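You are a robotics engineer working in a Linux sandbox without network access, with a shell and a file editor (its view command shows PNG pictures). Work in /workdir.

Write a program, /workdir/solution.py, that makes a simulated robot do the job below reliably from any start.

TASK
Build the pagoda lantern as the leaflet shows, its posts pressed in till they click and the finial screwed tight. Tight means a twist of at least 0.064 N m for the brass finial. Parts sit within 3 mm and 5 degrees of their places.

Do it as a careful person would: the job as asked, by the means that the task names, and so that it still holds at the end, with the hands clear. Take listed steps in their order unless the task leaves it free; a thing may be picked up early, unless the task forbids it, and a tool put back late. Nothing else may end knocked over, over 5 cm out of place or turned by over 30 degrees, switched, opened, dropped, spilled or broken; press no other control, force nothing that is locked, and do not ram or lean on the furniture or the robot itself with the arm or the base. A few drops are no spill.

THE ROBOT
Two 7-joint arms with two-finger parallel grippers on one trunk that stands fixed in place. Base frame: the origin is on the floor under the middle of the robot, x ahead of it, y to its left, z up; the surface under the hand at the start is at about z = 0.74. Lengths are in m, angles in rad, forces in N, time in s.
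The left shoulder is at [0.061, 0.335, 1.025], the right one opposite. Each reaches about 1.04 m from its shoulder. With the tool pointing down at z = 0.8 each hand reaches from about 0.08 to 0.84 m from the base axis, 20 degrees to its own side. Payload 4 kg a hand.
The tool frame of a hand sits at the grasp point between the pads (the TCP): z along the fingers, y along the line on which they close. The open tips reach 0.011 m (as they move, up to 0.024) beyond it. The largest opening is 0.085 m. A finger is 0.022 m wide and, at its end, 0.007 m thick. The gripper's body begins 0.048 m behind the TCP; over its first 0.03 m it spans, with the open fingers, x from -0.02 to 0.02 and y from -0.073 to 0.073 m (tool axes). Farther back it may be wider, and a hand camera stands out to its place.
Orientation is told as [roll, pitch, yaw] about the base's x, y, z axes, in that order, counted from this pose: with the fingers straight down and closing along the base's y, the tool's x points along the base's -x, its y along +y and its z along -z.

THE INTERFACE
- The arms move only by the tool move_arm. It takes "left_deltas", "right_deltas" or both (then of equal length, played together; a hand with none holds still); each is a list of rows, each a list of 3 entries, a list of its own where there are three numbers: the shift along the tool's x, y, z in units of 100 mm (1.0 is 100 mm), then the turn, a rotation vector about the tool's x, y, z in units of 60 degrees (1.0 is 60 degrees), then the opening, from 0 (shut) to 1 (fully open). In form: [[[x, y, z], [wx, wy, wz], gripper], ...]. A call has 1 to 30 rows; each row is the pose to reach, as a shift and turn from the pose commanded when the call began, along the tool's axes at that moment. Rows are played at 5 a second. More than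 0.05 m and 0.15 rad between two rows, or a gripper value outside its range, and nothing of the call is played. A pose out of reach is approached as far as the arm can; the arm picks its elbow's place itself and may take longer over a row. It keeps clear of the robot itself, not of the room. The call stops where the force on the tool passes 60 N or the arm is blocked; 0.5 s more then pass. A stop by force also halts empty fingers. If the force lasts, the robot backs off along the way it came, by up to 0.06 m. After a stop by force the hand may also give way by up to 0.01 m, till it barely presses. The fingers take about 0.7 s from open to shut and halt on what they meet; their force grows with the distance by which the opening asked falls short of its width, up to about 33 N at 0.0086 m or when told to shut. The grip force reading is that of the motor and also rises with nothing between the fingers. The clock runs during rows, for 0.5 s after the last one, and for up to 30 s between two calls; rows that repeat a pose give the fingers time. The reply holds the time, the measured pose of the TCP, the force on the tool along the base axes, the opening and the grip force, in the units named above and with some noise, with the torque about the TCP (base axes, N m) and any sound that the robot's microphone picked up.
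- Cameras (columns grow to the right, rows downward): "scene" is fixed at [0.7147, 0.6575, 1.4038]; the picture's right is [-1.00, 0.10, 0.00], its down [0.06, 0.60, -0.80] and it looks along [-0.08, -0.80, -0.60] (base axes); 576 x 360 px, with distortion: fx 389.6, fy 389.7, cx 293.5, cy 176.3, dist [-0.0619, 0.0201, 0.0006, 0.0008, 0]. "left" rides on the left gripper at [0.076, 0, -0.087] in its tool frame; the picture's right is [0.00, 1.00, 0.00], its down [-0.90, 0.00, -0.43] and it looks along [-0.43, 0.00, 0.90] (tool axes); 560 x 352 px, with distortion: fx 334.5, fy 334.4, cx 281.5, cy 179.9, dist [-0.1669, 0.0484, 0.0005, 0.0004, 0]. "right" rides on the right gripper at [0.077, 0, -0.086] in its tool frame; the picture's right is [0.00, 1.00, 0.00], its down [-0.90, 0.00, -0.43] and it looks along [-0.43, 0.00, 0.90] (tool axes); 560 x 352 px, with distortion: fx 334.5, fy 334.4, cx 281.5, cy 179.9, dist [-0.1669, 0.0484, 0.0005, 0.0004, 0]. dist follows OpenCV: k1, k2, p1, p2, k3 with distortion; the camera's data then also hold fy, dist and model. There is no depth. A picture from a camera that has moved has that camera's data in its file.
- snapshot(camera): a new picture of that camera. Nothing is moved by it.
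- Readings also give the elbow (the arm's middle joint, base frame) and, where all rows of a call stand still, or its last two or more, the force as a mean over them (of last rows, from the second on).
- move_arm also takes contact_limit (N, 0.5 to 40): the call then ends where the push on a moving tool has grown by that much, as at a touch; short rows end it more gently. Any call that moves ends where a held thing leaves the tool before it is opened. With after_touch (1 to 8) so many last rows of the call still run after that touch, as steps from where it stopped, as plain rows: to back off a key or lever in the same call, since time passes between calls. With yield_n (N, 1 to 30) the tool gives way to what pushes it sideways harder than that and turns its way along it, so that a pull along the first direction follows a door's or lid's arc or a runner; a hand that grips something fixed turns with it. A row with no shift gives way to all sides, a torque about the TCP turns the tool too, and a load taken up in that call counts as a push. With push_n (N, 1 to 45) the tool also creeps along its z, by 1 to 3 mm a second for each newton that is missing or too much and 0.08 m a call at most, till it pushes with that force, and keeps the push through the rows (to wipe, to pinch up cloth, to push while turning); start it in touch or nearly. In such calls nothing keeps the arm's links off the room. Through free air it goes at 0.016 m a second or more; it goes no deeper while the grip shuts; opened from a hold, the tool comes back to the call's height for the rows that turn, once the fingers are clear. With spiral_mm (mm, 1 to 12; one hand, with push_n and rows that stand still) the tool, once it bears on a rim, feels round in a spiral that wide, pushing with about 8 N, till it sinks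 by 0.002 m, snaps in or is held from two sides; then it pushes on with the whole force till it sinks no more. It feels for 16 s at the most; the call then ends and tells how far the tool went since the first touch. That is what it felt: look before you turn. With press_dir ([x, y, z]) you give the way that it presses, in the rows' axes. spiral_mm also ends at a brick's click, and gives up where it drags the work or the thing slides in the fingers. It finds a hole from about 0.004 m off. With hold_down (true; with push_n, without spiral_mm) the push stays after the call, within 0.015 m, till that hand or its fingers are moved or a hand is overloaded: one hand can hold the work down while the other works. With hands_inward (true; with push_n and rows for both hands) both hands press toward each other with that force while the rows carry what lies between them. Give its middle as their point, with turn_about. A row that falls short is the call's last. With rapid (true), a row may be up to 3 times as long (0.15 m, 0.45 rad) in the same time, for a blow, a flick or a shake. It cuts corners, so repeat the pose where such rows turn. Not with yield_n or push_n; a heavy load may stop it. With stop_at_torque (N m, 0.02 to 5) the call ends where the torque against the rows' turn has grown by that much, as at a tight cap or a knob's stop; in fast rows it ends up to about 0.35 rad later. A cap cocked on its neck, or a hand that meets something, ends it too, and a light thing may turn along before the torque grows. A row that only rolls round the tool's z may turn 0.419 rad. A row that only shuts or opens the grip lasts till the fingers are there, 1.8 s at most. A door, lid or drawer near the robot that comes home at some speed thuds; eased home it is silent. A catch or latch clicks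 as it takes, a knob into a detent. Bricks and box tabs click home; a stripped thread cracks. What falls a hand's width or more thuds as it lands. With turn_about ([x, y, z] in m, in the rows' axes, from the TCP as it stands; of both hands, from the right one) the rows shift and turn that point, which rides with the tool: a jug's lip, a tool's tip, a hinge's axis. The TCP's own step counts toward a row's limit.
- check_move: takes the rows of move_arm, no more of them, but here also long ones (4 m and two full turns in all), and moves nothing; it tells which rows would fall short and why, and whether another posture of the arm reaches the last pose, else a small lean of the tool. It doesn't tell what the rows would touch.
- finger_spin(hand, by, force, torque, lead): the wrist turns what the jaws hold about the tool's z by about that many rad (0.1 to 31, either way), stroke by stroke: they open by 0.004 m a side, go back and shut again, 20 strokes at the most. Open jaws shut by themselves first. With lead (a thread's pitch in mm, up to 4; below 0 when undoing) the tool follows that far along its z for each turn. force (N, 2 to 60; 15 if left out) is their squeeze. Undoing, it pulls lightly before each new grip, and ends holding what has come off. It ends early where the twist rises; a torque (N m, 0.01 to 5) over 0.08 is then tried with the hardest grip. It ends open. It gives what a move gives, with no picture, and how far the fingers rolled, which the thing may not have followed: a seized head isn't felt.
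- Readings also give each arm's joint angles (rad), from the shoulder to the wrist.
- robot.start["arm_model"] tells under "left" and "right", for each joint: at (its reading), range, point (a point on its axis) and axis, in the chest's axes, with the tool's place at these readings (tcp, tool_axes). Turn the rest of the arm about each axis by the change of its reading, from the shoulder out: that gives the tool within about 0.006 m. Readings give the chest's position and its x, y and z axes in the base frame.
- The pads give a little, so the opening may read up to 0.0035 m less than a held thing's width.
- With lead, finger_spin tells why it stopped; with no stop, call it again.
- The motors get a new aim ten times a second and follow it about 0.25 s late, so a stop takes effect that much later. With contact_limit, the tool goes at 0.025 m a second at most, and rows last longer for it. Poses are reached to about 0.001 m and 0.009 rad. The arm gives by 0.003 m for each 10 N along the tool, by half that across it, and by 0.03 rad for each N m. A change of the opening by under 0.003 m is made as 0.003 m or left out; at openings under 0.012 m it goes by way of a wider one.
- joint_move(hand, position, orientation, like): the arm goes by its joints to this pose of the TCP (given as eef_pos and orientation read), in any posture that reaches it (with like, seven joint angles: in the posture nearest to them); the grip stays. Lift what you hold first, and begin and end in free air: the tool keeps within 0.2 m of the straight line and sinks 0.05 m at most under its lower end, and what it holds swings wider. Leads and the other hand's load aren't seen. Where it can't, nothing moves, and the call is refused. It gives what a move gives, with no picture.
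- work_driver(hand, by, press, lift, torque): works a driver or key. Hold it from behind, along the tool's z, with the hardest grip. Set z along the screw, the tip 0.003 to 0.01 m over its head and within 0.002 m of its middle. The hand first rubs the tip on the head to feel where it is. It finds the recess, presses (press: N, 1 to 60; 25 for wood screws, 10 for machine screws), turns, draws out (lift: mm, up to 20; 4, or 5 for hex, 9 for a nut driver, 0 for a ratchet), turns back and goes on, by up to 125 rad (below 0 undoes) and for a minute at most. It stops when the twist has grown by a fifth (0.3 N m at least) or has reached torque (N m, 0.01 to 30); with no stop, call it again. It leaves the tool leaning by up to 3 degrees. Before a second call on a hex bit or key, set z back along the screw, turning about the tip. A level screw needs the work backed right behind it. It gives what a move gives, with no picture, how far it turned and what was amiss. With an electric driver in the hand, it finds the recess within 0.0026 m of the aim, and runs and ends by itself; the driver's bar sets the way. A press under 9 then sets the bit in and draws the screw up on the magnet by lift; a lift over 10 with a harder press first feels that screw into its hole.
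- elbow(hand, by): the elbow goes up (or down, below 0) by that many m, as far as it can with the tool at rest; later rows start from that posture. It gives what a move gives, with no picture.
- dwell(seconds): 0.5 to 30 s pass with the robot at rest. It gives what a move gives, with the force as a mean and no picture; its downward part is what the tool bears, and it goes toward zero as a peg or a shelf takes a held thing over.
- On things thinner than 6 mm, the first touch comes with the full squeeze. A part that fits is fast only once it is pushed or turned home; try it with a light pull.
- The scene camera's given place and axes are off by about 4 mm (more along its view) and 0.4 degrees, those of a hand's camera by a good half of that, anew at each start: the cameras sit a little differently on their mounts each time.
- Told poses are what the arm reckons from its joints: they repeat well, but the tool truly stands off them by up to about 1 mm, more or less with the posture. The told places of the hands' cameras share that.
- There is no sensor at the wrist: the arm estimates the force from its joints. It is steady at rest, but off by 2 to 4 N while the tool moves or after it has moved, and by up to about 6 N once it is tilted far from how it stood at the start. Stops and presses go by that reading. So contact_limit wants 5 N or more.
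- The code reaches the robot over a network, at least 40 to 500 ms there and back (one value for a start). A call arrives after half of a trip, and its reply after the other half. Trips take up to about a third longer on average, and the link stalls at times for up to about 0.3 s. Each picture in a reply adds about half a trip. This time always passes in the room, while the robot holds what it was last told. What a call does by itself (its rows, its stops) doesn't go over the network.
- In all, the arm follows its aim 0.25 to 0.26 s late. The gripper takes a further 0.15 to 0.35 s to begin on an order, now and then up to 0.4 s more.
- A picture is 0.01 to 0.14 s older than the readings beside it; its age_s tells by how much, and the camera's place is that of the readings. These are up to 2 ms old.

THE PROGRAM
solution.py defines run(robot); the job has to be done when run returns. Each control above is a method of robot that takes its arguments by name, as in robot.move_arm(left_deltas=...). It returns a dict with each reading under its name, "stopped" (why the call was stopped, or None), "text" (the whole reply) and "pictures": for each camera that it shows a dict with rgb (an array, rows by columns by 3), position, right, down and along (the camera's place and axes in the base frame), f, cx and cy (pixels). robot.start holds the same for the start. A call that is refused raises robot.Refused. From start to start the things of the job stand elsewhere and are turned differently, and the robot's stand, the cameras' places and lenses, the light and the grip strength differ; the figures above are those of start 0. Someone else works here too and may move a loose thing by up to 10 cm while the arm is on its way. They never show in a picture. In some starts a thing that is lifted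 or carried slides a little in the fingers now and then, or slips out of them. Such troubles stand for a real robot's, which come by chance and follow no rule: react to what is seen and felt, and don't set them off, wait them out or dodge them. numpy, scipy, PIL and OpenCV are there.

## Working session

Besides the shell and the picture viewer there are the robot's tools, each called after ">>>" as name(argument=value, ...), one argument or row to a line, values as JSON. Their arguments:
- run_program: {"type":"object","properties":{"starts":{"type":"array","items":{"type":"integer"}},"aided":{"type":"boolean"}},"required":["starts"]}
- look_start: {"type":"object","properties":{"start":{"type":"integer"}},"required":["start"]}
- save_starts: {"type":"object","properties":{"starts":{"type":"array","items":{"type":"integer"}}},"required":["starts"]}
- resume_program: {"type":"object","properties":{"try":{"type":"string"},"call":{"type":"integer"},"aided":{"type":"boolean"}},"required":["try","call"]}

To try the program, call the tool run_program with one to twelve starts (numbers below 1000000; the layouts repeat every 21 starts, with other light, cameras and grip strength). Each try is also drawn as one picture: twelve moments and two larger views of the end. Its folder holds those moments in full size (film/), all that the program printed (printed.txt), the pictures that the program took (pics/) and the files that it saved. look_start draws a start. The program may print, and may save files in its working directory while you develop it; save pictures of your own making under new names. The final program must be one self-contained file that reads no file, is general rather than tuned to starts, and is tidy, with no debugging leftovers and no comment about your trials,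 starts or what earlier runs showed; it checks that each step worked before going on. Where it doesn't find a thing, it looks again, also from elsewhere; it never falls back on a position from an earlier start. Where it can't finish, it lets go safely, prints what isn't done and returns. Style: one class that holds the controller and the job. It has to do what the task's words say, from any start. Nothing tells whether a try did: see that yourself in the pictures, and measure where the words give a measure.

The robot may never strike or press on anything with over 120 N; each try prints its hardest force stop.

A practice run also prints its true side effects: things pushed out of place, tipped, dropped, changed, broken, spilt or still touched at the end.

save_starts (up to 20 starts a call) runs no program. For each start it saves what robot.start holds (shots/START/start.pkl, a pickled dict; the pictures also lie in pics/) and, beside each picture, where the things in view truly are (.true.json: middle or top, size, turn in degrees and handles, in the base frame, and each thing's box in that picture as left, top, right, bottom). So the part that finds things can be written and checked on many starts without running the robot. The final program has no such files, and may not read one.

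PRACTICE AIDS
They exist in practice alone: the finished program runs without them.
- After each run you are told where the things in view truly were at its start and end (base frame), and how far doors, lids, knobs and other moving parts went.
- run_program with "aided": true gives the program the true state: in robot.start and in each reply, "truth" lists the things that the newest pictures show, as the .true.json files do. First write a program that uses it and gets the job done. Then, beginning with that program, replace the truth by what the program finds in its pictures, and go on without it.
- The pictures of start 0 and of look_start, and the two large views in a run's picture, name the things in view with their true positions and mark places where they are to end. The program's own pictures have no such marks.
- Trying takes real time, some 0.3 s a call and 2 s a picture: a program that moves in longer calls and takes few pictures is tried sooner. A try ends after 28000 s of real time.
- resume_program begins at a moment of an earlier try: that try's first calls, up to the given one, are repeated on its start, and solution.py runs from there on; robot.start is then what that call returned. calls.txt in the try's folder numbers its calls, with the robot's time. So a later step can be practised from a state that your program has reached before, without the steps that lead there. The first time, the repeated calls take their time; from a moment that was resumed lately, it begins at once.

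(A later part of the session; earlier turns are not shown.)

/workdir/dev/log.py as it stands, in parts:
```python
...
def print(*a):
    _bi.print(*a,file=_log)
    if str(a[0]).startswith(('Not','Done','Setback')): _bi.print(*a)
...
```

>>> run_program(
  starts=[20,138,139,140,141,142,143,144,145,147,148,149],
  aided=false,
)

```text
start 20: the program ran to its end; ended at 1019 s after 451 calls; force stops 0; side effects: none; picture: runs/038_start20/film.png
truly, at the start (base frame, m): lantern plinth middle [0.748, 0.082, 0.756], turned 89.0 degrees; fretwork pane middle [0.589, 0.292, 0.793], turned 3.0 degrees; fretwork pane middle [0.591, 0.242, 0.793], turned 3.0 degrees; fretwork pane middle [0.594, 0.192, 0.793], turned 3.0 degrees; fretwork pane middle [0.597, 0.142, 0.793], turned 3.0 degrees; pink votive middle [0.603, 0.021, 0.77], turned 174.0 degrees; pagoda roof middle [0.751, -0.177, 0.784], turned 94.0 degrees; grooved post middle [0.564, -0.106, 0.808], turned -96.0 degrees; grooved post middle [0.558, -0.166, 0.808], turned -96.0 degrees; grooved post middle [0.618, -0.172, 0.808], turned -96.0 degrees; grooved post middle [0.624, -0.112, 0.808], turned -96.0 degrees; brass finial middle [0.619, -0.039, 0.754], turned 157.0 degrees; pane block middle [0.593, 0.217, 0.753], turned -87.0 degrees; post block middle [0.591, -0.139, 0.751], turned -96.0 degrees; drip pan middle [0.61, -0.338, 0.765], turned -90.0 degrees; drip pan middle [0.61, -0.425, 0.765], turned -90.0 degrees
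truly, at the end (base frame, m): lantern plinth middle [0.75, 0.081, 0.756], turned 115.0 degrees; fretwork pane middle [0.729, 0.127, 0.811], turned 25.0 degrees; pink votive middle [0.751, 0.081, 0.794], turned 125.0 degrees; pagoda roof middle [0.75, 0.081, 0.904], turned 116.0 degrees; grooved post middle [0.774, 0.148, 0.811], turned -66.0 degrees; grooved post middle [0.684, 0.105, 0.811], turned -155.0 degrees; brass finial middle [0.75, 0.081, 0.959], turned -8.0 degrees; drip pan middle [0.61, -0.425, 0.765], turned -90.0 degrees; drip pan middle [0.61, -0.512, 0.765], turned -90.0 degrees; drip pan middle [0.61, -0.338, 0.765], turned -90.0 degrees; drip pan middle [0.688, -0.469, 0.765], turned -90.0 degrees; drip pan middle [0.688, -0.381, 0.765], turned -90.0 degrees; peg board middle [0.7, -0.425, 0.753], turned -90.0 degrees; pane block middle [0.593, 0.216, 0.753], turned -87.0 degrees; plain brass cup middle [0.785, -0.425, 0.771], turned -90.0 degrees; plain brass cup middle [0.785, -0.485, 0.771], turned -90.0 degrees
Done: the lantern is built.

start 138: the program ran to its end; ended at 1016 s after 451 calls; force stops 0; side effects: none; picture: runs/038_start138/film.png
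truly, at the start (base frame, m): lantern plinth middle [0.651, 0.014, 0.756], turned -175.0 degrees; fretwork pane middle [0.646, 0.305, 0.793], turned -7.0 degrees; fretwork pane middle [0.639, 0.256, 0.793], turned -7.0 degrees; fretwork pane middle [0.633, 0.206, 0.793], turned -7.0 degrees; fretwork pane middle [0.627, 0.156, 0.793], turned -7.0 degrees; pink votive middle [0.785, 0.02, 0.77], turned -6.0 degrees; pagoda roof middle [0.836, -0.179, 0.784], turned -88.0 degrees; grooved post middle [0.611, -0.136, 0.808], turned -69.0 degrees; grooved post middle [0.633, -0.192, 0.808], turned -69.0 degrees; grooved post middle [0.689, -0.17, 0.808], turned -69.0 degrees; grooved post middle [0.667, -0.114, 0.808], turned -69.0 degrees; brass finial middle [0.693, -0.285, 0.754], turned -83.0 degrees; drip pan middle [0.66, -0.388, 0.765], turned -90.0 degrees; post block middle [0.65, -0.153, 0.751], turned -69.0 degrees; pane block middle [0.636, 0.231, 0.753], turned -97.0 degrees; drip pan middle [0.66, -0.475, 0.765], turned -90.0 degrees
truly, at the end (base frame, m): lantern plinth middle [0.652, 0.014, 0.756], turned -176.0 degrees; fretwork pane middle [0.656, -0.035, 0.811], turned 4.0 degrees; pagoda roof middle [0.652, 0.015, 0.904], turned -85.0 degrees; grooved post middle [0.705, -0.032, 0.811], turned -85.0 degrees; grooved post middle [0.606, -0.04, 0.811], turned -85.0 degrees; brass finial middle [0.652, 0.015, 0.959], turned 144.0 degrees; drip pan middle [0.66, -0.475, 0.765], turned -90.0 degrees; drip pan middle [0.66, -0.388, 0.765], turned -90.0 degrees; drip pan middle [0.66, -0.562, 0.765], turned -90.0 degrees; drip pan middle [0.738, -0.431, 0.765], turned -90.0 degrees; peg board middle [0.75, -0.475, 0.753], turned -90.0 degrees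; pane block middle [0.636, 0.231, 0.753], turned -97.0 degrees; plain brass cup middle [0.835, -0.415, 0.771], turned -90.0 degrees; plain brass cup middle [0.835, -0.355, 0.771], turned -90.0 degrees; post block middle [0.649, -0.153, 0.751], turned -69.0 degrees
Setback: the finial is no longer where it was
Done: the lantern is built.

start 139: the program ran to its end; ended at 1193 s after 438 calls; force stops 0; side effects: none; picture: runs/038_start139/film.png
truly, at the start (base frame, m): lantern plinth middle [0.595, -0.106, 0.756], turned -92.0 degrees; fretwork pane middle [0.6, 0.169, 0.793], turned -4.0 degrees; fretwork pane middle [0.597, 0.119, 0.793], turned -4.0 degrees; fretwork pane middle [0.593, 0.07, 0.793], turned -4.0 degrees; fretwork pane middle [0.59, 0.02, 0.793], turned -4.0 degrees; pink votive middle [0.814, 0.135, 0.77], turned -135.0 degrees; pagoda roof middle [0.773, -0.263, 0.784], turned -90.0 degrees; grooved post middle [0.564, -0.321, 0.808], turned -85.0 degrees; grooved post middle [0.569, -0.381, 0.808], turned -85.0 degrees; grooved post middle [0.629, -0.376, 0.808], turned -85.0 degrees; grooved post middle [0.623, -0.316, 0.808], turned -85.0 degrees; brass finial middle [0.713, -0.042, 0.754], turned -106.0 degrees; drip pan middle [0.61, -0.488, 0.765], turned -90.0 degrees; post block middle [0.596, -0.348, 0.751], turned -85.0 degrees; drip pan middle [0.61, -0.575, 0.765], turned -90.0 degrees; drip pan middle [0.688, -0.531, 0.765], turned -90.0 degrees
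truly, at the end (base frame, m): lantern plinth middle [0.596, -0.106, 0.756], turned -92.0 degrees; fretwork pane middle [0.595, -0.155, 0.811], turned -2.0 degrees; fretwork pane middle [0.597, -0.056, 0.811], turned -2.0 degrees; pink votive middle [0.596, -0.106, 0.794], turned -174.0 degrees; pagoda roof middle [0.596, -0.105, 0.904], turned -91.0 degrees; grooved post middle [0.647, -0.057, 0.811], turned -92.0 degrees; grooved post middle [0.644, -0.157, 0.811], turned -93.0 degrees; grooved post middle [0.548, -0.054, 0.811], turned -92.0 degrees; grooved post middle [0.544, -0.154, 0.811], turned -93.0 degrees; brass finial middle [0.596, -0.105, 0.959], turned -74.0 degrees; drip pan middle [0.61, -0.488, 0.765], turned -90.0 degrees; post block middle [0.596, -0.349, 0.751], turned -85.0 degrees; drip pan middle [0.61, -0.575, 0.765], turned -90.0 degrees; drip pan middle [0.688, -0.531, 0.765], turned -90.0 degrees; drip pan middle [0.61, -0.662, 0.765], turned -90.0 degrees; drip pan middle [0.688, -0.619, 0.765], turned -90.0 degrees
Setback: the finial slipped out of the fingers
Done: the lantern is built.

start 140: the program ran to its end; ended at 1005 s after 478 calls; force stops 0; side effects: none; picture: runs/038_start140/film.png
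truly, at the start (base frame, m): lantern plinth middle [0.722, 0.076, 0.756], turned 174.0 degrees; fretwork pane middle [0.624, 0.348, 0.793], turned -6.0 degrees; fretwork pane middle [0.619, 0.299, 0.793], turned -6.0 degrees; fretwork pane middle [0.615, 0.249, 0.793], turned -6.0 degrees; fretwork pane middle [0.61, 0.199, 0.793], turned -6.0 degrees; pink votive middle [0.848, 0.182, 0.77], turned 171.0 degrees; pagoda roof middle [0.747, -0.119, 0.784], turned -91.0 degrees; grooved post middle [0.552, -0.136, 0.808], turned -97.0 degrees; grooved post middle [0.545, -0.196, 0.808], turned -97.0 degrees; grooved post middle [0.604, -0.203, 0.808], turned -97.0 degrees; grooved post middle [0.611, -0.143, 0.808], turned -97.0 degrees; brass finial middle [0.551, 0.093, 0.754], turned 121.0 degrees; post block middle [0.578, -0.169, 0.751], turned -97.0 degrees; drip pan middle [0.61, -0.338, 0.765], turned -90.0 degrees; pane block middle [0.617, 0.274, 0.753], turned -96.0 degrees; drip pan middle [0.61, -0.425, 0.765], turned -90.0 degrees
truly, at the end (base frame, m): lantern plinth middle [0.71, 0.083, 0.756], turned -163.0 degrees; fretwork pane middle [0.696, 0.131, 0.811], turned 17.0 degrees; pink votive middle [0.711, 0.084, 0.794], turned 151.0 degrees; pagoda roof middle [0.711, 0.084, 0.904], turned -74.0 degrees; grooved post middle [0.648, 0.117, 0.811], turned -72.0 degrees; grooved post middle [0.744, 0.145, 0.811], turned -75.0 degrees; brass finial middle [0.711, 0.084, 0.959], turned 108.0 degrees; drip pan middle [0.61, -0.425, 0.765], turned -90.0 degrees; drip pan middle [0.61, -0.512, 0.765], turned -90.0 degrees; drip pan middle [0.61, -0.338, 0.765], turned -90.0 degrees; drip pan middle [0.688, -0.469, 0.765], turned -90.0 degrees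; drip pan middle [0.688, -0.381, 0.765], turned -90.0 degrees; peg board middle [0.7, -0.425, 0.753], turned -90.0 degrees; pane block middle [0.617, 0.274, 0.753], turned -96.0 degrees; plain brass cup middle [0.785, -0.425, 0.771], turned -90.0 degrees; plain brass cup middle [0.785, -0.485, 0.771], turned -90.0 degrees
Setback: the finial slipped out of the fingers
Setback: the fingers missed the finial
Setback: the finial slipped out of the fingers
Done: the lantern is built.

start 141: the program ran to its end; ended at 801 s after 356 calls; force stops 0; side effects: none; picture: runs/038_start141/film.png
truly, at the start (base frame, m): lantern plinth middle [0.677, 0.11, 0.756], turned -84.0 degrees; fretwork pane middle [0.591, 0.402, 0.793], turned 1.0 degrees; fretwork pane middle [0.592, 0.352, 0.793], turned 1.0 degrees; fretwork pane middle [0.593, 0.302, 0.793], turned 1.0 degrees; fretwork pane middle [0.594, 0.252, 0.793], turned 1.0 degrees; pink votive middle [0.711, 0.334, 0.77], turned -91.0 degrees; pagoda roof middle [0.762, -0.107, 0.784], turned -84.0 degrees; grooved post middle [0.567, -0.076, 0.808], turned -93.0 degrees; grooved post middle [0.564, -0.136, 0.808], turned -93.0 degrees; grooved post middle [0.624, -0.139, 0.808], turned -93.0 degrees; grooved post middle [0.627, -0.079, 0.808], turned -93.0 degrees; brass finial middle [0.815, 0.092, 0.754], turned -52.0 degrees; post block middle [0.596, -0.108, 0.751], turned -93.0 degrees; drip pan middle [0.61, -0.288, 0.765], turned -90.0 degrees; drip pan middle [0.688, -0.331, 0.765], turned -90.0 degrees; drip pan middle [0.61, -0.375, 0.765], turned -90.0 degrees
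truly, at the end (base frame, m): lantern plinth middle [0.677, 0.112, 0.756], turned -88.0 degrees; fretwork pane middle [0.627, 0.11, 0.811], turned -87.0 degrees; fretwork pane middle [0.674, 0.163, 0.811], turned 2.0 degrees; fretwork pane middle [0.727, 0.115, 0.811], turned -88.0 degrees; pink votive middle [0.677, 0.112, 0.794], turned -86.0 degrees; pagoda roof middle [0.677, 0.112, 0.904], turned -88.0 degrees; grooved post middle [0.625, 0.161, 0.811], turned -87.0 degrees; grooved post middle [0.725, 0.164, 0.811], turned -88.0 degrees; grooved post middle [0.628, 0.061, 0.811], turned -86.0 degrees; brass finial middle [0.677, 0.112, 0.959], turned 90.0 degrees; drip pan middle [0.61, -0.462, 0.765], turned -90.0 degrees; drip pan middle [0.61, -0.375, 0.765], turned -90.0 degrees; pane block middle [0.593, 0.328, 0.753], turned -89.0 degrees; drip pan middle [0.688, -0.419, 0.765], turned -90.0 degrees; drip pan middle [0.61, -0.288, 0.765], turned -90.0 degrees; drip pan middle [0.688, -0.331, 0.765], turned -90.0 degrees
Done: the lantern is built.

start 142: the program ran to its end; ended at 950 s after 414 calls; force stops 0; side effects: none; picture: runs/038_start142/film.png
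truly, at the start (base frame, m): lantern plinth middle [0.64, -0.07, 0.756], turned -92.0 degrees; fretwork pane middle [0.58, 0.214, 0.793], turned -3.0 degrees; fretwork pane middle [0.578, 0.165, 0.793], turned -3.0 degrees; fretwork pane middle [0.575, 0.115, 0.793], turned -3.0 degrees; fretwork pane middle [0.573, 0.065, 0.793], turned -3.0 degrees; pink votive middle [0.772, -0.013, 0.77], turned 60.0 degrees; pagoda roof middle [0.783, -0.279, 0.784], turned -64.0 degrees; grooved post middle [0.557, -0.319, 0.808], turned -84.0 degrees; grooved post middle [0.563, -0.378, 0.808], turned -84.0 degrees; grooved post middle [0.623, -0.373, 0.808], turned -84.0 degrees; grooved post middle [0.617, -0.313, 0.808], turned -84.0 degrees; brass finial middle [0.762, -0.096, 0.754], turned -106.0 degrees; drip pan middle [0.61, -0.488, 0.765], turned -90.0 degrees; post block middle [0.59, -0.346, 0.751], turned -84.0 degrees; pane block middle [0.577, 0.14, 0.753], turned -93.0 degrees; drip pan middle [0.61, -0.575, 0.765], turned -90.0 degrees
truly, at the end (base frame, m): lantern plinth middle [0.64, -0.07, 0.756], turned -92.0 degrees; fretwork pane middle [0.643, -0.02, 0.811], turned -3.0 degrees; fretwork pane middle [0.59, -0.068, 0.811], turned -92.0 degrees; fretwork pane middle [0.639, -0.12, 0.811], turned -3.0 degrees; fretwork pane middle [0.69, -0.071, 0.811], turned 88.0 degrees; pink votive middle [0.641, -0.07, 0.794], turned 59.0 degrees; pagoda roof middle [0.64, -0.07, 0.904], turned -92.0 degrees; grooved post middle [0.688, -0.122, 0.811], turned -92.0 degrees; grooved post middle [0.692, -0.022, 0.811], turned -91.0 degrees; grooved post middle [0.592, -0.018, 0.811], turned -92.0 degrees; grooved post middle [0.588, -0.118, 0.811], turned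 -92.0 degrees; brass finial middle [0.64, -0.07, 0.959], turned -128.0 degrees; drip pan middle [0.61, -0.488, 0.765], turned -90.0 degrees; post block middle [0.589, -0.346, 0.751], turned -85.0 degrees; drip pan middle [0.61, -0.575, 0.765], turned -90.0 degrees; drip pan middle [0.688, -0.531, 0.765], turned -90.0 degrees
Done: the lantern is built.

start 143: the program ran to its end; ended at 982 s after 387 calls; force stops 0; side effects: none; picture: runs/038_start143/film.png
truly, at the start (base frame, m): lantern plinth middle [0.644, -0.011, 0.756], turned -90.0 degrees; fretwork pane middle [0.588, 0.27, 0.793], turned -3.0 degrees; fretwork pane middle [0.585, 0.22, 0.793], turned -3.0 degrees; fretwork pane middle [0.582, 0.17, 0.793], turned -3.0 degrees; fretwork pane middle [0.579, 0.12, 0.793], turned -3.0 degrees; pink votive middle [0.695, 0.154, 0.77], turned -117.0 degrees; pagoda roof middle [0.772, -0.205, 0.784], turned -85.0 degrees; grooved post middle [0.582, -0.147, 0.808], turned -104.0 degrees; grooved post middle [0.567, -0.206, 0.808], turned -104.0 degrees; grooved post middle [0.626, -0.22, 0.808], turned -104.0 degrees; grooved post middle [0.64, -0.162, 0.808], turned -104.0 degrees; brass finial middle [0.791, -0.057, 0.754], turned -110.0 degrees; post block middle [0.604, -0.184, 0.751], turned -104.0 degrees; pane block middle [0.584, 0.195, 0.753], turned -93.0 degrees; drip pan middle [0.61, -0.438, 0.765], turned -90.0 degrees; drip pan middle [0.688, -0.481, 0.765], turned -90.0 degrees
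truly, at the end (base frame, m): lantern plinth middle [0.644, -0.011, 0.756], turned -90.0 degrees; fretwork pane middle [0.594, -0.011, 0.811], turned -89.0 degrees; fretwork pane middle [0.645, -0.06, 0.811], turned 0.0 degrees; fretwork pane middle [0.644, 0.039, 0.811], turned 1.0 degrees; fretwork pane middle [0.694, -0.01, 0.811], turned 90.0 degrees; pink votive middle [0.645, -0.01, 0.794], turned -88.0 degrees; pagoda roof middle [0.644, -0.011, 0.904], turned -90.0 degrees; grooved post middle [0.594, 0.039, 0.811], turned -91.0 degrees; grooved post middle [0.694, 0.039, 0.811], turned -90.0 degrees; grooved post middle [0.594, -0.061, 0.811], turned -89.0 degrees; grooved post middle [0.694, -0.061, 0.811], turned -91.0 degrees; brass finial middle [0.644, -0.011, 0.959], turned -36.0 degrees; drip pan middle [0.61, -0.438, 0.765], turned -90.0 degrees; drip pan middle [0.61, -0.525, 0.765], turned -90.0 degrees; drip pan middle [0.688, -0.481, 0.765], turned -90.0 degrees; drip pan middle [0.61, -0.612, 0.765], turned -90.0 degrees
Done: the lantern is built.

start 144: the program ran to its end; ended at 831 s after 377 calls; force stops 0; side effects: none; picture: runs/038_start144/film.png
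truly, at the start (base frame, m): lantern plinth middle [0.602, -0.083, 0.756], turned -84.0 degrees; fretwork pane middle [0.637, 0.21, 0.793], turned 11.0 degrees; fretwork pane middle [0.647, 0.161, 0.793], turned 11.0 degrees; fretwork pane middle [0.656, 0.112, 0.793], turned 11.0 degrees; fretwork pane middle [0.666, 0.063, 0.793], turned 11.0 degrees; pink votive middle [0.832, 0.057, 0.77], turned 80.0 degrees; pagoda roof middle [0.788, -0.302, 0.784], turned -96.0 degrees; grooved post middle [0.579, -0.271, 0.808], turned -102.0 degrees; grooved post middle [0.566, -0.33, 0.808], turned -102.0 degrees; grooved post middle [0.624, -0.343, 0.808], turned -102.0 degrees; grooved post middle [0.637, -0.284, 0.808], turned -102.0 degrees; brass finial middle [0.773, -0.137, 0.754], turned 119.0 degrees; post block middle [0.602, -0.307, 0.751], turned -102.0 degrees; drip pan middle [0.61, -0.488, 0.765], turned -90.0 degrees; pane block middle [0.652, 0.137, 0.753], turned -79.0 degrees; drip pan middle [0.61, -0.575, 0.765], turned -90.0 degrees
truly, at the end (base frame, m): lantern plinth middle [0.602, -0.082, 0.756], turned -85.0 degrees; fretwork pane middle [0.553, -0.086, 0.811], turned -85.0 degrees; fretwork pane middle [0.597, -0.032, 0.811], turned 5.0 degrees; fretwork pane middle [0.607, -0.132, 0.811], turned 5.0 degrees; fretwork pane middle [0.652, -0.078, 0.811], turned 95.0 degrees; pink votive middle [0.602, -0.082, 0.794], turned 143.0 degrees; pagoda roof middle [0.602, -0.082, 0.904], turned -84.0 degrees; grooved post middle [0.656, -0.128, 0.811], turned -84.0 degrees; grooved post middle [0.557, -0.137, 0.811], turned -85.0 degrees; grooved post middle [0.548, -0.037, 0.811], turned -85.0 degrees; grooved post middle [0.648, -0.028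, 0.811], turned -85.0 degrees; brass finial middle [0.602, -0.082, 0.959], turned -70.0 degrees; drip pan middle [0.61, -0.488, 0.765], turned -90.0 degrees; drip pan middle [0.61, -0.575, 0.765], turned -90.0 degrees; post block middle [0.601, -0.307, 0.751], turned -102.0 degrees; drip pan middle [0.688, -0.531, 0.765], turned -90.0 degrees
Done: the lantern is built.

start 145: the program ran to its end; ended at 1101 s after 489 calls; force stops 0; side effects: none; picture: runs/038_start145/film.png
truly, at the start (base frame, m): lantern plinth middle [0.729, 0.126, 0.756], turned -100.0 degrees; fretwork pane middle [0.689, 0.408, 0.793], turned -2.0 degrees; fretwork pane middle [0.687, 0.358, 0.793], turned -2.0 degrees; fretwork pane middle [0.686, 0.308, 0.793], turned -2.0 degrees; fretwork pane middle [0.684, 0.258, 0.793], turned -2.0 degrees; pink votive middle [0.874, 0.074, 0.77], turned 51.0 degrees; pagoda roof middle [0.825, -0.086, 0.784], turned -94.0 degrees; grooved post middle [0.628, -0.05, 0.808], turned -97.0 degrees; grooved post middle [0.621, -0.109, 0.808], turned -97.0 degrees; grooved post middle [0.681, -0.116, 0.808], turned -97.0 degrees; grooved post middle [0.688, -0.057, 0.808], turned -97.0 degrees; brass finial middle [0.582, -0.265, 0.754], turned -109.0 degrees; pane block middle [0.686, 0.333, 0.753], turned -92.0 degrees; post block middle [0.655, -0.083, 0.751], turned -97.0 degrees; drip pan middle [0.66, -0.288, 0.765], turned -90.0 degrees
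truly, at the end (base frame, m): lantern plinth middle [0.688, 0.125, 0.756], turned -75.0 degrees; fretwork pane middle [0.676, 0.174, 0.811], turned 15.0 degrees; pink votive middle [0.689, 0.124, 0.794], turned 65.0 degrees; pagoda roof middle [0.689, 0.125, 0.904], turned -75.0 degrees; grooved post middle [0.627, 0.161, 0.811], turned -74.0 degrees; grooved post middle [0.724, 0.186, 0.811], turned -75.0 degrees; brass finial middle [0.689, 0.125, 0.959], turned -176.0 degrees; drip pan middle [0.66, -0.462, 0.765], turned -90.0 degrees; drip pan middle [0.66, -0.375, 0.765], turned -90.0 degrees; drip pan middle [0.66, -0.288, 0.765], turned -90.0 degrees; pane block middle [0.686, 0.334, 0.753], turned -92.0 degrees; drip pan middle [0.738, -0.419, 0.765], turned -90.0 degrees; drip pan middle [0.738, -0.331, 0.765], turned -90.0 degrees; peg board middle [0.75, -0.375, 0.753], turned -90.0 degrees; plain brass cup middle [0.835, -0.435, 0.771], turned -90.0 degrees; blue-banded cup middle [0.835, -0.495, 0.771], turned -90.0 degrees
Setback: the post slipped out of the fingers
Setback: the finial is no longer where it was
Done: the lantern is built.

start 147: the program ran to its end; ended at 866 s after 407 calls; force stops 0; side effects: none; picture: runs/038_start147/film.png
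truly, at the start (base frame, m): lantern plinth middle [0.663, -0.011, 0.756], turned -179.0 degrees; fretwork pane middle [0.623, 0.248, 0.793], turned 0.0 degrees; fretwork pane middle [0.623, 0.198, 0.793], turned 0.0 degrees; fretwork pane middle [0.624, 0.148, 0.793], turned 0.0 degrees; fretwork pane middle [0.624, 0.098, 0.793], turned 0.0 degrees; pink votive middle [0.832, 0.041, 0.77], turned 165.0 degrees; pagoda roof middle [0.82, -0.215, 0.784], turned -90.0 degrees; grooved post middle [0.627, -0.272, 0.808], turned -82.0 degrees; grooved post middle [0.636, -0.331, 0.808], turned -82.0 degrees; grooved post middle [0.695, -0.323, 0.808], turned -82.0 degrees; grooved post middle [0.686, -0.263, 0.808], turned -82.0 degrees; brass finial middle [0.641, -0.173, 0.754], turned 152.0 degrees; pane block middle [0.623, 0.173, 0.753], turned -90.0 degrees; post block middle [0.661, -0.297, 0.751], turned -82.0 degrees; drip pan middle [0.66, -0.438, 0.765], turned -90.0 degrees; drip pan middle [0.66, -0.525, 0.765], turned -90.0 degrees
truly, at the end (base frame, m): lantern plinth middle [0.665, -0.009, 0.756], turned -180.0 degrees; fretwork pane middle [0.614, -0.01, 0.811], turned -90.0 degrees; fretwork pane middle [0.715, -0.009, 0.811], turned 90.0 degrees; fretwork pane middle [0.664, 0.041, 0.811], turned 0.0 degrees; pink votive middle [0.664, -0.009, 0.794], turned 155.0 degrees; pagoda roof middle [0.665, -0.01, 0.904], turned -89.0 degrees; grooved post middle [0.714, 0.041, 0.811], turned -90.0 degrees; grooved post middle [0.614, 0.04, 0.811], turned -89.0 degrees; brass finial middle [0.586, -0.245, 0.754], turned -138.0 degrees; drip pan middle [0.66, -0.438, 0.765], turned -90.0 degrees; drip pan middle [0.66, -0.525, 0.765], turned -90.0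 degrees; drip pan middle [0.66, -0.612, 0.765], turned -90.0 degrees; post block middle [0.66, -0.298, 0.751], turned -82.0 degrees; drip pan middle [0.738, -0.481, 0.765], turned -90.0 degrees; drip pan middle [0.738, -0.569, 0.765], turned -90.0 degrees; peg board middle [0.75, -0.525, 0.753], turned -90.0 degrees
Setback: the finial slipped out of the fingers
Setback: the hands can't bring the finial to its place
Setback: the hands can't bring the finial to its place
Setback: the hands can't bring the finial to its place
Setback: the hands can't bring the finial to its place
Setback: the hands can't bring the finial to its place
Setback: the hands can't bring the finial to its place
Not done: finial

start 148: the program ran to its end; ended at 946 s after 423 calls; force stops 0; side effects: none; picture: runs/038_start148/film.png
truly, at the start (base frame, m): lantern plinth middle [0.616, 0.011, 0.756], turned -88.0 degrees; fretwork pane middle [0.569, 0.318, 0.793], turned 2.0 degrees; fretwork pane middle [0.571, 0.268, 0.793], turned 2.0 degrees; fretwork pane middle [0.573, 0.218, 0.793], turned 2.0 degrees; fretwork pane middle [0.575, 0.168, 0.793], turned 2.0 degrees; pink votive middle [0.756, 0.002, 0.77], turned 48.0 degrees; pagoda roof middle [0.788, -0.195, 0.784], turned -101.0 degrees; grooved post middle [0.562, -0.141, 0.808], turned -65.0 degrees; grooved post middle [0.587, -0.195, 0.808], turned -65.0 degrees; grooved post middle [0.642, -0.169, 0.808], turned -65.0 degrees; grooved post middle [0.616, -0.115, 0.808], turned -65.0 degrees; brass finial middle [0.68, 0.157, 0.754], turned 174.0 degrees; pane block middle [0.572, 0.243, 0.753], turned -88.0 degrees; post block middle [0.602, -0.155, 0.751], turned -65.0 degrees; drip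 pan middle [0.61, -0.388, 0.765], turned -90.0 degrees; drip pan middle [0.688, -0.431, 0.765], turned -90.0 degrees
truly, at the end (base frame, m): lantern plinth middle [0.616, 0.01, 0.756], turned -89.0 degrees; fretwork pane middle [0.615, 0.06, 0.811], turned 2.0 degrees; pink votive middle [0.617, 0.01, 0.794], turned 72.0 degrees; pagoda roof middle [0.616, 0.01, 0.904], turned -88.0 degrees; grooved post middle [0.665, 0.061, 0.811], turned 2.0 degrees; grooved post middle [0.565, 0.059, 0.811], turned -89.0 degrees; brass finial middle [0.616, 0.01, 0.959], turned 42.0 degrees; drip pan middle [0.61, -0.475, 0.765], turned -90.0 degrees; drip pan middle [0.61, -0.388, 0.765], turned -90.0 degrees; drip pan middle [0.61, -0.562, 0.765], turned -90.0 degrees; drip pan middle [0.688, -0.431, 0.765], turned -90.0 degrees; drip pan middle [0.688, -0.519, 0.765], turned -90.0 degrees; peg board middle [0.7, -0.475, 0.753], turned -90.0 degrees; pane block middle [0.572, 0.243, 0.753], turned -88.0 degrees; plain brass cup middle [0.785, -0.475, 0.771], turned -90.0 degrees; plain brass cup middle [0.785, -0.415, 0.771], turned -90.0 degrees
Done: the lantern is built.

start 149: the program ran to its end; ended at 963 s after 401 calls; force stops 0; side effects: none; picture: runs/038_start149/film.png
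truly, at the start (base frame, m): lantern plinth middle [0.655, -0.021, 0.756], turned -84.0 degrees; fretwork pane middle [0.625, 0.258, 0.793], turned 6.0 degrees; fretwork pane middle [0.63, 0.208, 0.793], turned 6.0 degrees; fretwork pane middle [0.636, 0.159, 0.793], turned 6.0 degrees; fretwork pane middle [0.641, 0.109, 0.793], turned 6.0 degrees; pink votive middle [0.743, 0.214, 0.77], turned 68.0 degrees; pagoda roof middle [0.817, -0.225, 0.784], turned -78.0 degrees; grooved post middle [0.618, -0.154, 0.808], turned -105.0 degrees; grooved post middle [0.602, -0.212, 0.808], turned -105.0 degrees; grooved post middle [0.66, -0.228, 0.808], turned -105.0 degrees; grooved post middle [0.676, -0.17, 0.808], turned -105.0 degrees; brass finial middle [0.817, 0.001, 0.754], turned -147.0 degrees; pane block middle [0.633, 0.184, 0.753], turned -84.0 degrees; post block middle [0.639, -0.191, 0.751], turned -105.0 degrees; drip pan middle [0.66, -0.438, 0.765], turned -90.0 degrees
truly, at the end (base frame, m): lantern plinth middle [0.655, -0.021, 0.756], turned -84.0 degrees; fretwork pane middle [0.605, -0.026, 0.811], turned -83.0 degrees; fretwork pane middle [0.65, 0.028, 0.811], turned 7.0 degrees; fretwork pane middle [0.66, -0.071, 0.811], turned 6.0 degrees; fretwork pane middle [0.705, -0.016, 0.811], turned -84.0 degrees; pink votive middle [0.656, -0.021, 0.794], turned 97.0 degrees; pagoda roof middle [0.655, -0.021, 0.904], turned -84.0 degrees; grooved post middle [0.71, -0.066, 0.811], turned -85.0 degrees; grooved post middle [0.611, -0.076, 0.811], turned -83.0 degrees; grooved post middle [0.6, 0.023, 0.811], turned -84.0 degrees; grooved post middle [0.699, 0.034, 0.811], turned -85.0 degrees; brass finial middle [0.655, -0.021, 0.959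], turned -110.0 degrees; drip pan middle [0.66, -0.438, 0.765], turned -90.0 degrees; drip pan middle [0.66, -0.525, 0.765], turned -90.0 degrees; drip pan middle [0.66, -0.612, 0.765], turned -90.0 degrees; drip pan middle [0.738, -0.481, 0.765], turned -90.0 degrees
Setback: the finial slipped out of the fingers
Done: the lantern is built.
```

```bash
cd /workdir; md5sum solution.py; ls runs/038_start147 runs/038_start147/film; ls runs/038_start147/pics | tail -12; cat runs/038_start147/printed.txt; python3 -c "
from PIL import Image
import glob
for p in sorted(glob.glob('/workdir/runs/038_start147/film/*'))[-3:]+['/workdir/runs/038_start147/film.png']: print(p,Image.open(p).size)"
```

```text
6574dc2925161714d5bdee1b034d5a0c  solution.py
runs/038_start147:
calls.txt
film
film.png
pics
printed.txt
solution.py

runs/038_start147/film:
00_0s.png
01_27s.png
02_71s.png
03_113s.png
04_146s.png
05_204s.png
06_263s.png
07_379s.png
08_473s.png
09_586s.png
10_813s.png
11_866s.png
437_right.json
437_right.png
442_right.json
442_right.png
445_left.json
445_left.png
447_left.json
447_left.png
449_left.json
449_left.png
455_left.json
455_left.png
Setback: the finial slipped out of the fingers
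Setback: the hands can't bring the finial to its place
Setback: the hands can't bring the finial to its place
Setback: the hands can't bring the finial to its place
Setback: the hands can't bring the finial to its place
Setback: the hands can't bring the finial to its place
Setback: the hands can't bring the finial to its place
Not done: finial
/workdir/runs/038_start147/film/09_586s.png (640, 400)
/workdir/runs/038_start147/film/10_813s.png (640, 400)
/workdir/runs/038_start147/film/11_866s.png (640, 400)
/workdir/runs/038_start147/film.png (1280, 1000)
```

View /workdir/runs/038_start147/film.png

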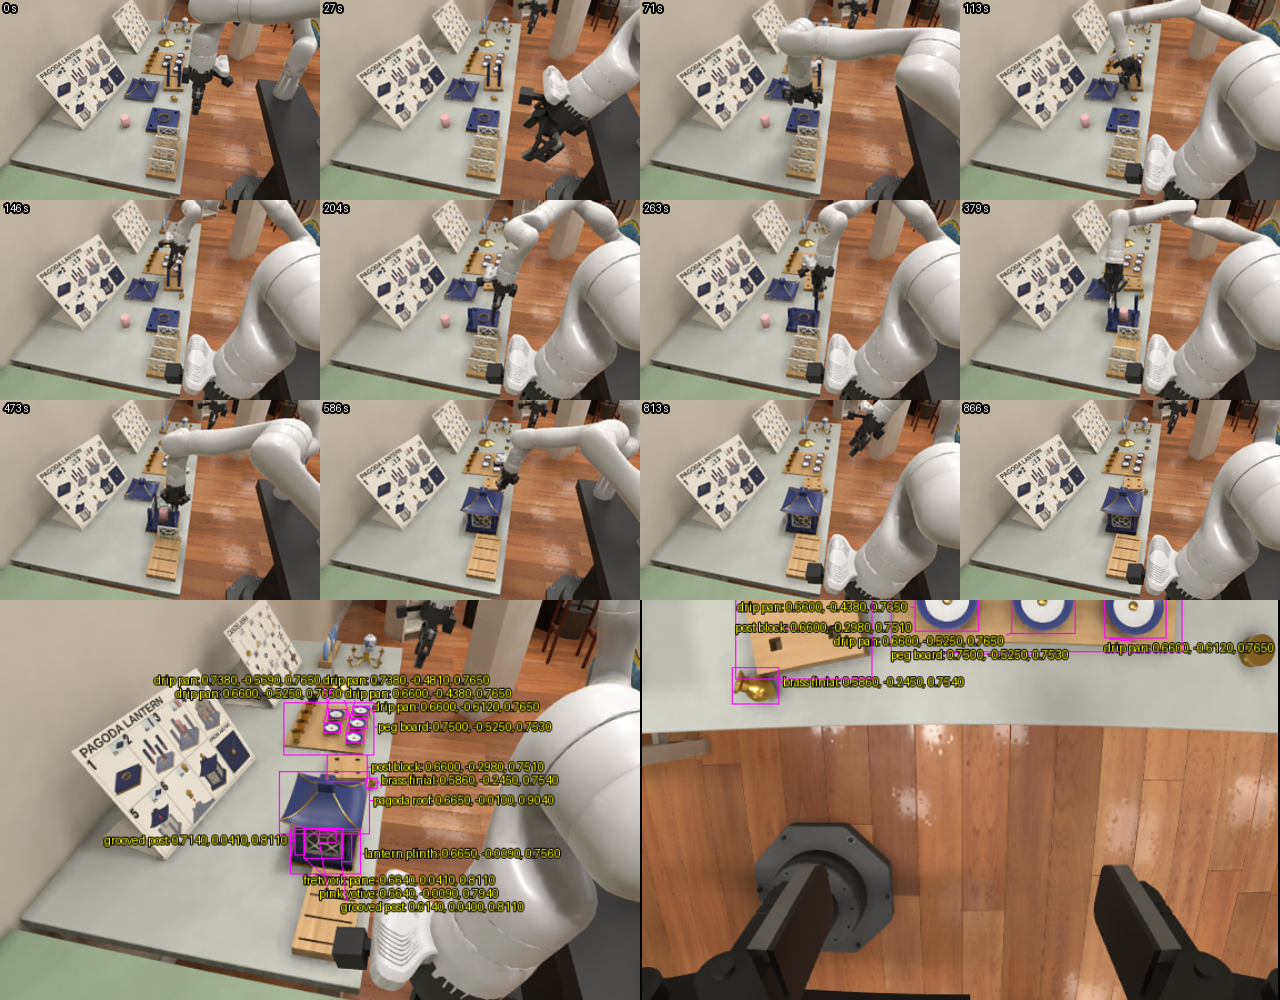

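```bash
cd /workdir && python3 - <<'E'
import glob,cv2,numpy as np
r='/workdir/runs/038_start147'
ps=sorted(glob.glob(r+'/pics/*.png'))
print(len(ps),[p.split('/')[-1] for p in ps[-70:]])
E
sed -n '255,330p' runs/038_start147/calls.txt | tr '\n' ';'
python3 - <<'E'
import glob,cv2,numpy as np
tiles=[]
for s in [20,138,139,140,141,142,143,144,145,148,149]:
    r='/workdir/runs/038_start%d'%s
    a=cv2.imread(sorted(glob.glob(r+'/film/*.png'))[-1])[60:340,200:480]
    b=cv2.imread(sorted(glob.glob(r+'/pics/*.png'))[-1])[30:310,140:420]
    t=np.hstack([a,b]); cv2.putText(t,str(s),(4,20),0,0.7,(0,0,255),2); tiles.append(t)
tiles.append(0*tiles[0])
cv2.imwrite('/workdir/view/end038.png',np.vstack([np.hstack(tiles[i:i+3]) for i in range(0,12,3)]))
E
```

```text
112 ['231_left.png', '233_left.png', '244_left.png', '246_left.png', '251_left.png', '253_left.png', '262_left.png', '270_left.png', '275_left.png', '277_left.png', '285_left.png', '296_right.png', '299_right.png', '304_right.png', '306_right.png', '314_right.png', '321_left.png', '325_left.png', '329_left.png', '331_left.png', '333_left.png', '335_left.png', '340_right.png', '342_right.png', '344_right.png', '346_right.png', '348_right.png', '351_right.png', '354_right.png', '356_right.png', '358_right.png', '360_right.png', '362_right.png', '367_right.png', '371_left.png', '373_left.png', '375_left.png', '377_left.png', '379_left.png', '381_left.png', '383_left.png', '385_left.png', '388_right.png', '391_right.png', '393_right.png', '395_right.png', '397_right.png', '399_right.png', '401_right.png', '403_right.png', '406_left.png', '408_left.png', '410_left.png', '413_left.png', '415_left.png', '417_left.png', '419_left.png', '421_left.png', '424_right.png', '426_right.png', '428_right.png', '430_right.png', '433_right.png',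 '435_right.png', '437_right.png', '442_right.png', '445_left.png', '447_left.png', '449_left.png', '455_left.png']
255 544.7 s move_arm;256 544.8 s snapshot;257 549.2 s move_arm;258 551.0 s move_arm;259 551.1 s snapshot;260 552.5 s move_arm;261 554.9 s move_arm;262 556.5 s move_arm;263 556.7 s snapshot;264 560.8 s move_arm;265 560.9 s snapshot;266 562.1 s move_arm;267 563.1 s move_arm;268 564.2 s move_arm;269 565.2 s move_arm;270 567.6 s move_arm;271 569.2 s move_arm;272 570.7 s move_arm;273 570.8 s snapshot;274 576.7 s move_arm;275 577.9 s move_arm;276 582.7 s move_arm;277 585.9 s move_arm;278 587.5 s move_arm;279 587.7 s snapshot;280 588.7 s move_arm;281 591.3 s move_arm;282 593.3 s move_arm;283 593.4 s snapshot;284 595.4 s move_arm;285 600.0 s move_arm;286 602.2 s move_arm;287 602.4 s snapshot;288 605.2 s move_arm;289 605.3 s snapshot;290 608.6 s move_arm;291 608.8 s snapshot;292 611.5 s move_arm;293 611.6 s snapshot;294 614.1 s move_arm;295 618.2 s move_arm;296 620.0 s move_arm;297 620.1 s snapshot;298 622.8 s move_arm;299 623.0 s snapshot;300 626.3 s move_arm;301 626.4 s snapshot;302 629.4 s move_arm;303 629.5 s snapshot;304 642.7 s move_arm;305 642.9 s snapshot;306 647.6 s move_arm;307 648.4 s move_arm;308 648.5 s snapshot;309 651.2 s move_arm;310 651.4 s snapshot;311 654.6 s move_arm;312 654.8 s snapshot;313 662.2 s move_arm;314 662.3 s snapshot;315 665.0 s move_arm;316 665.2 s snapshot;317 668.5 s move_arm;318 668.6 s snapshot;319 671.3 s move_arm;320 672.4 s move_arm;321 677.5 s joint_move;322 680.3 s move_arm;323 680.4 s snapshot;324 683.3 s move_arm;325 688.0 s move_arm;326 688.1 s snapshot;327 690.8 s move_arm;328 691.0 s snapshot;329 694.3 s move_arm;330 694.4 s snapshot;
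```

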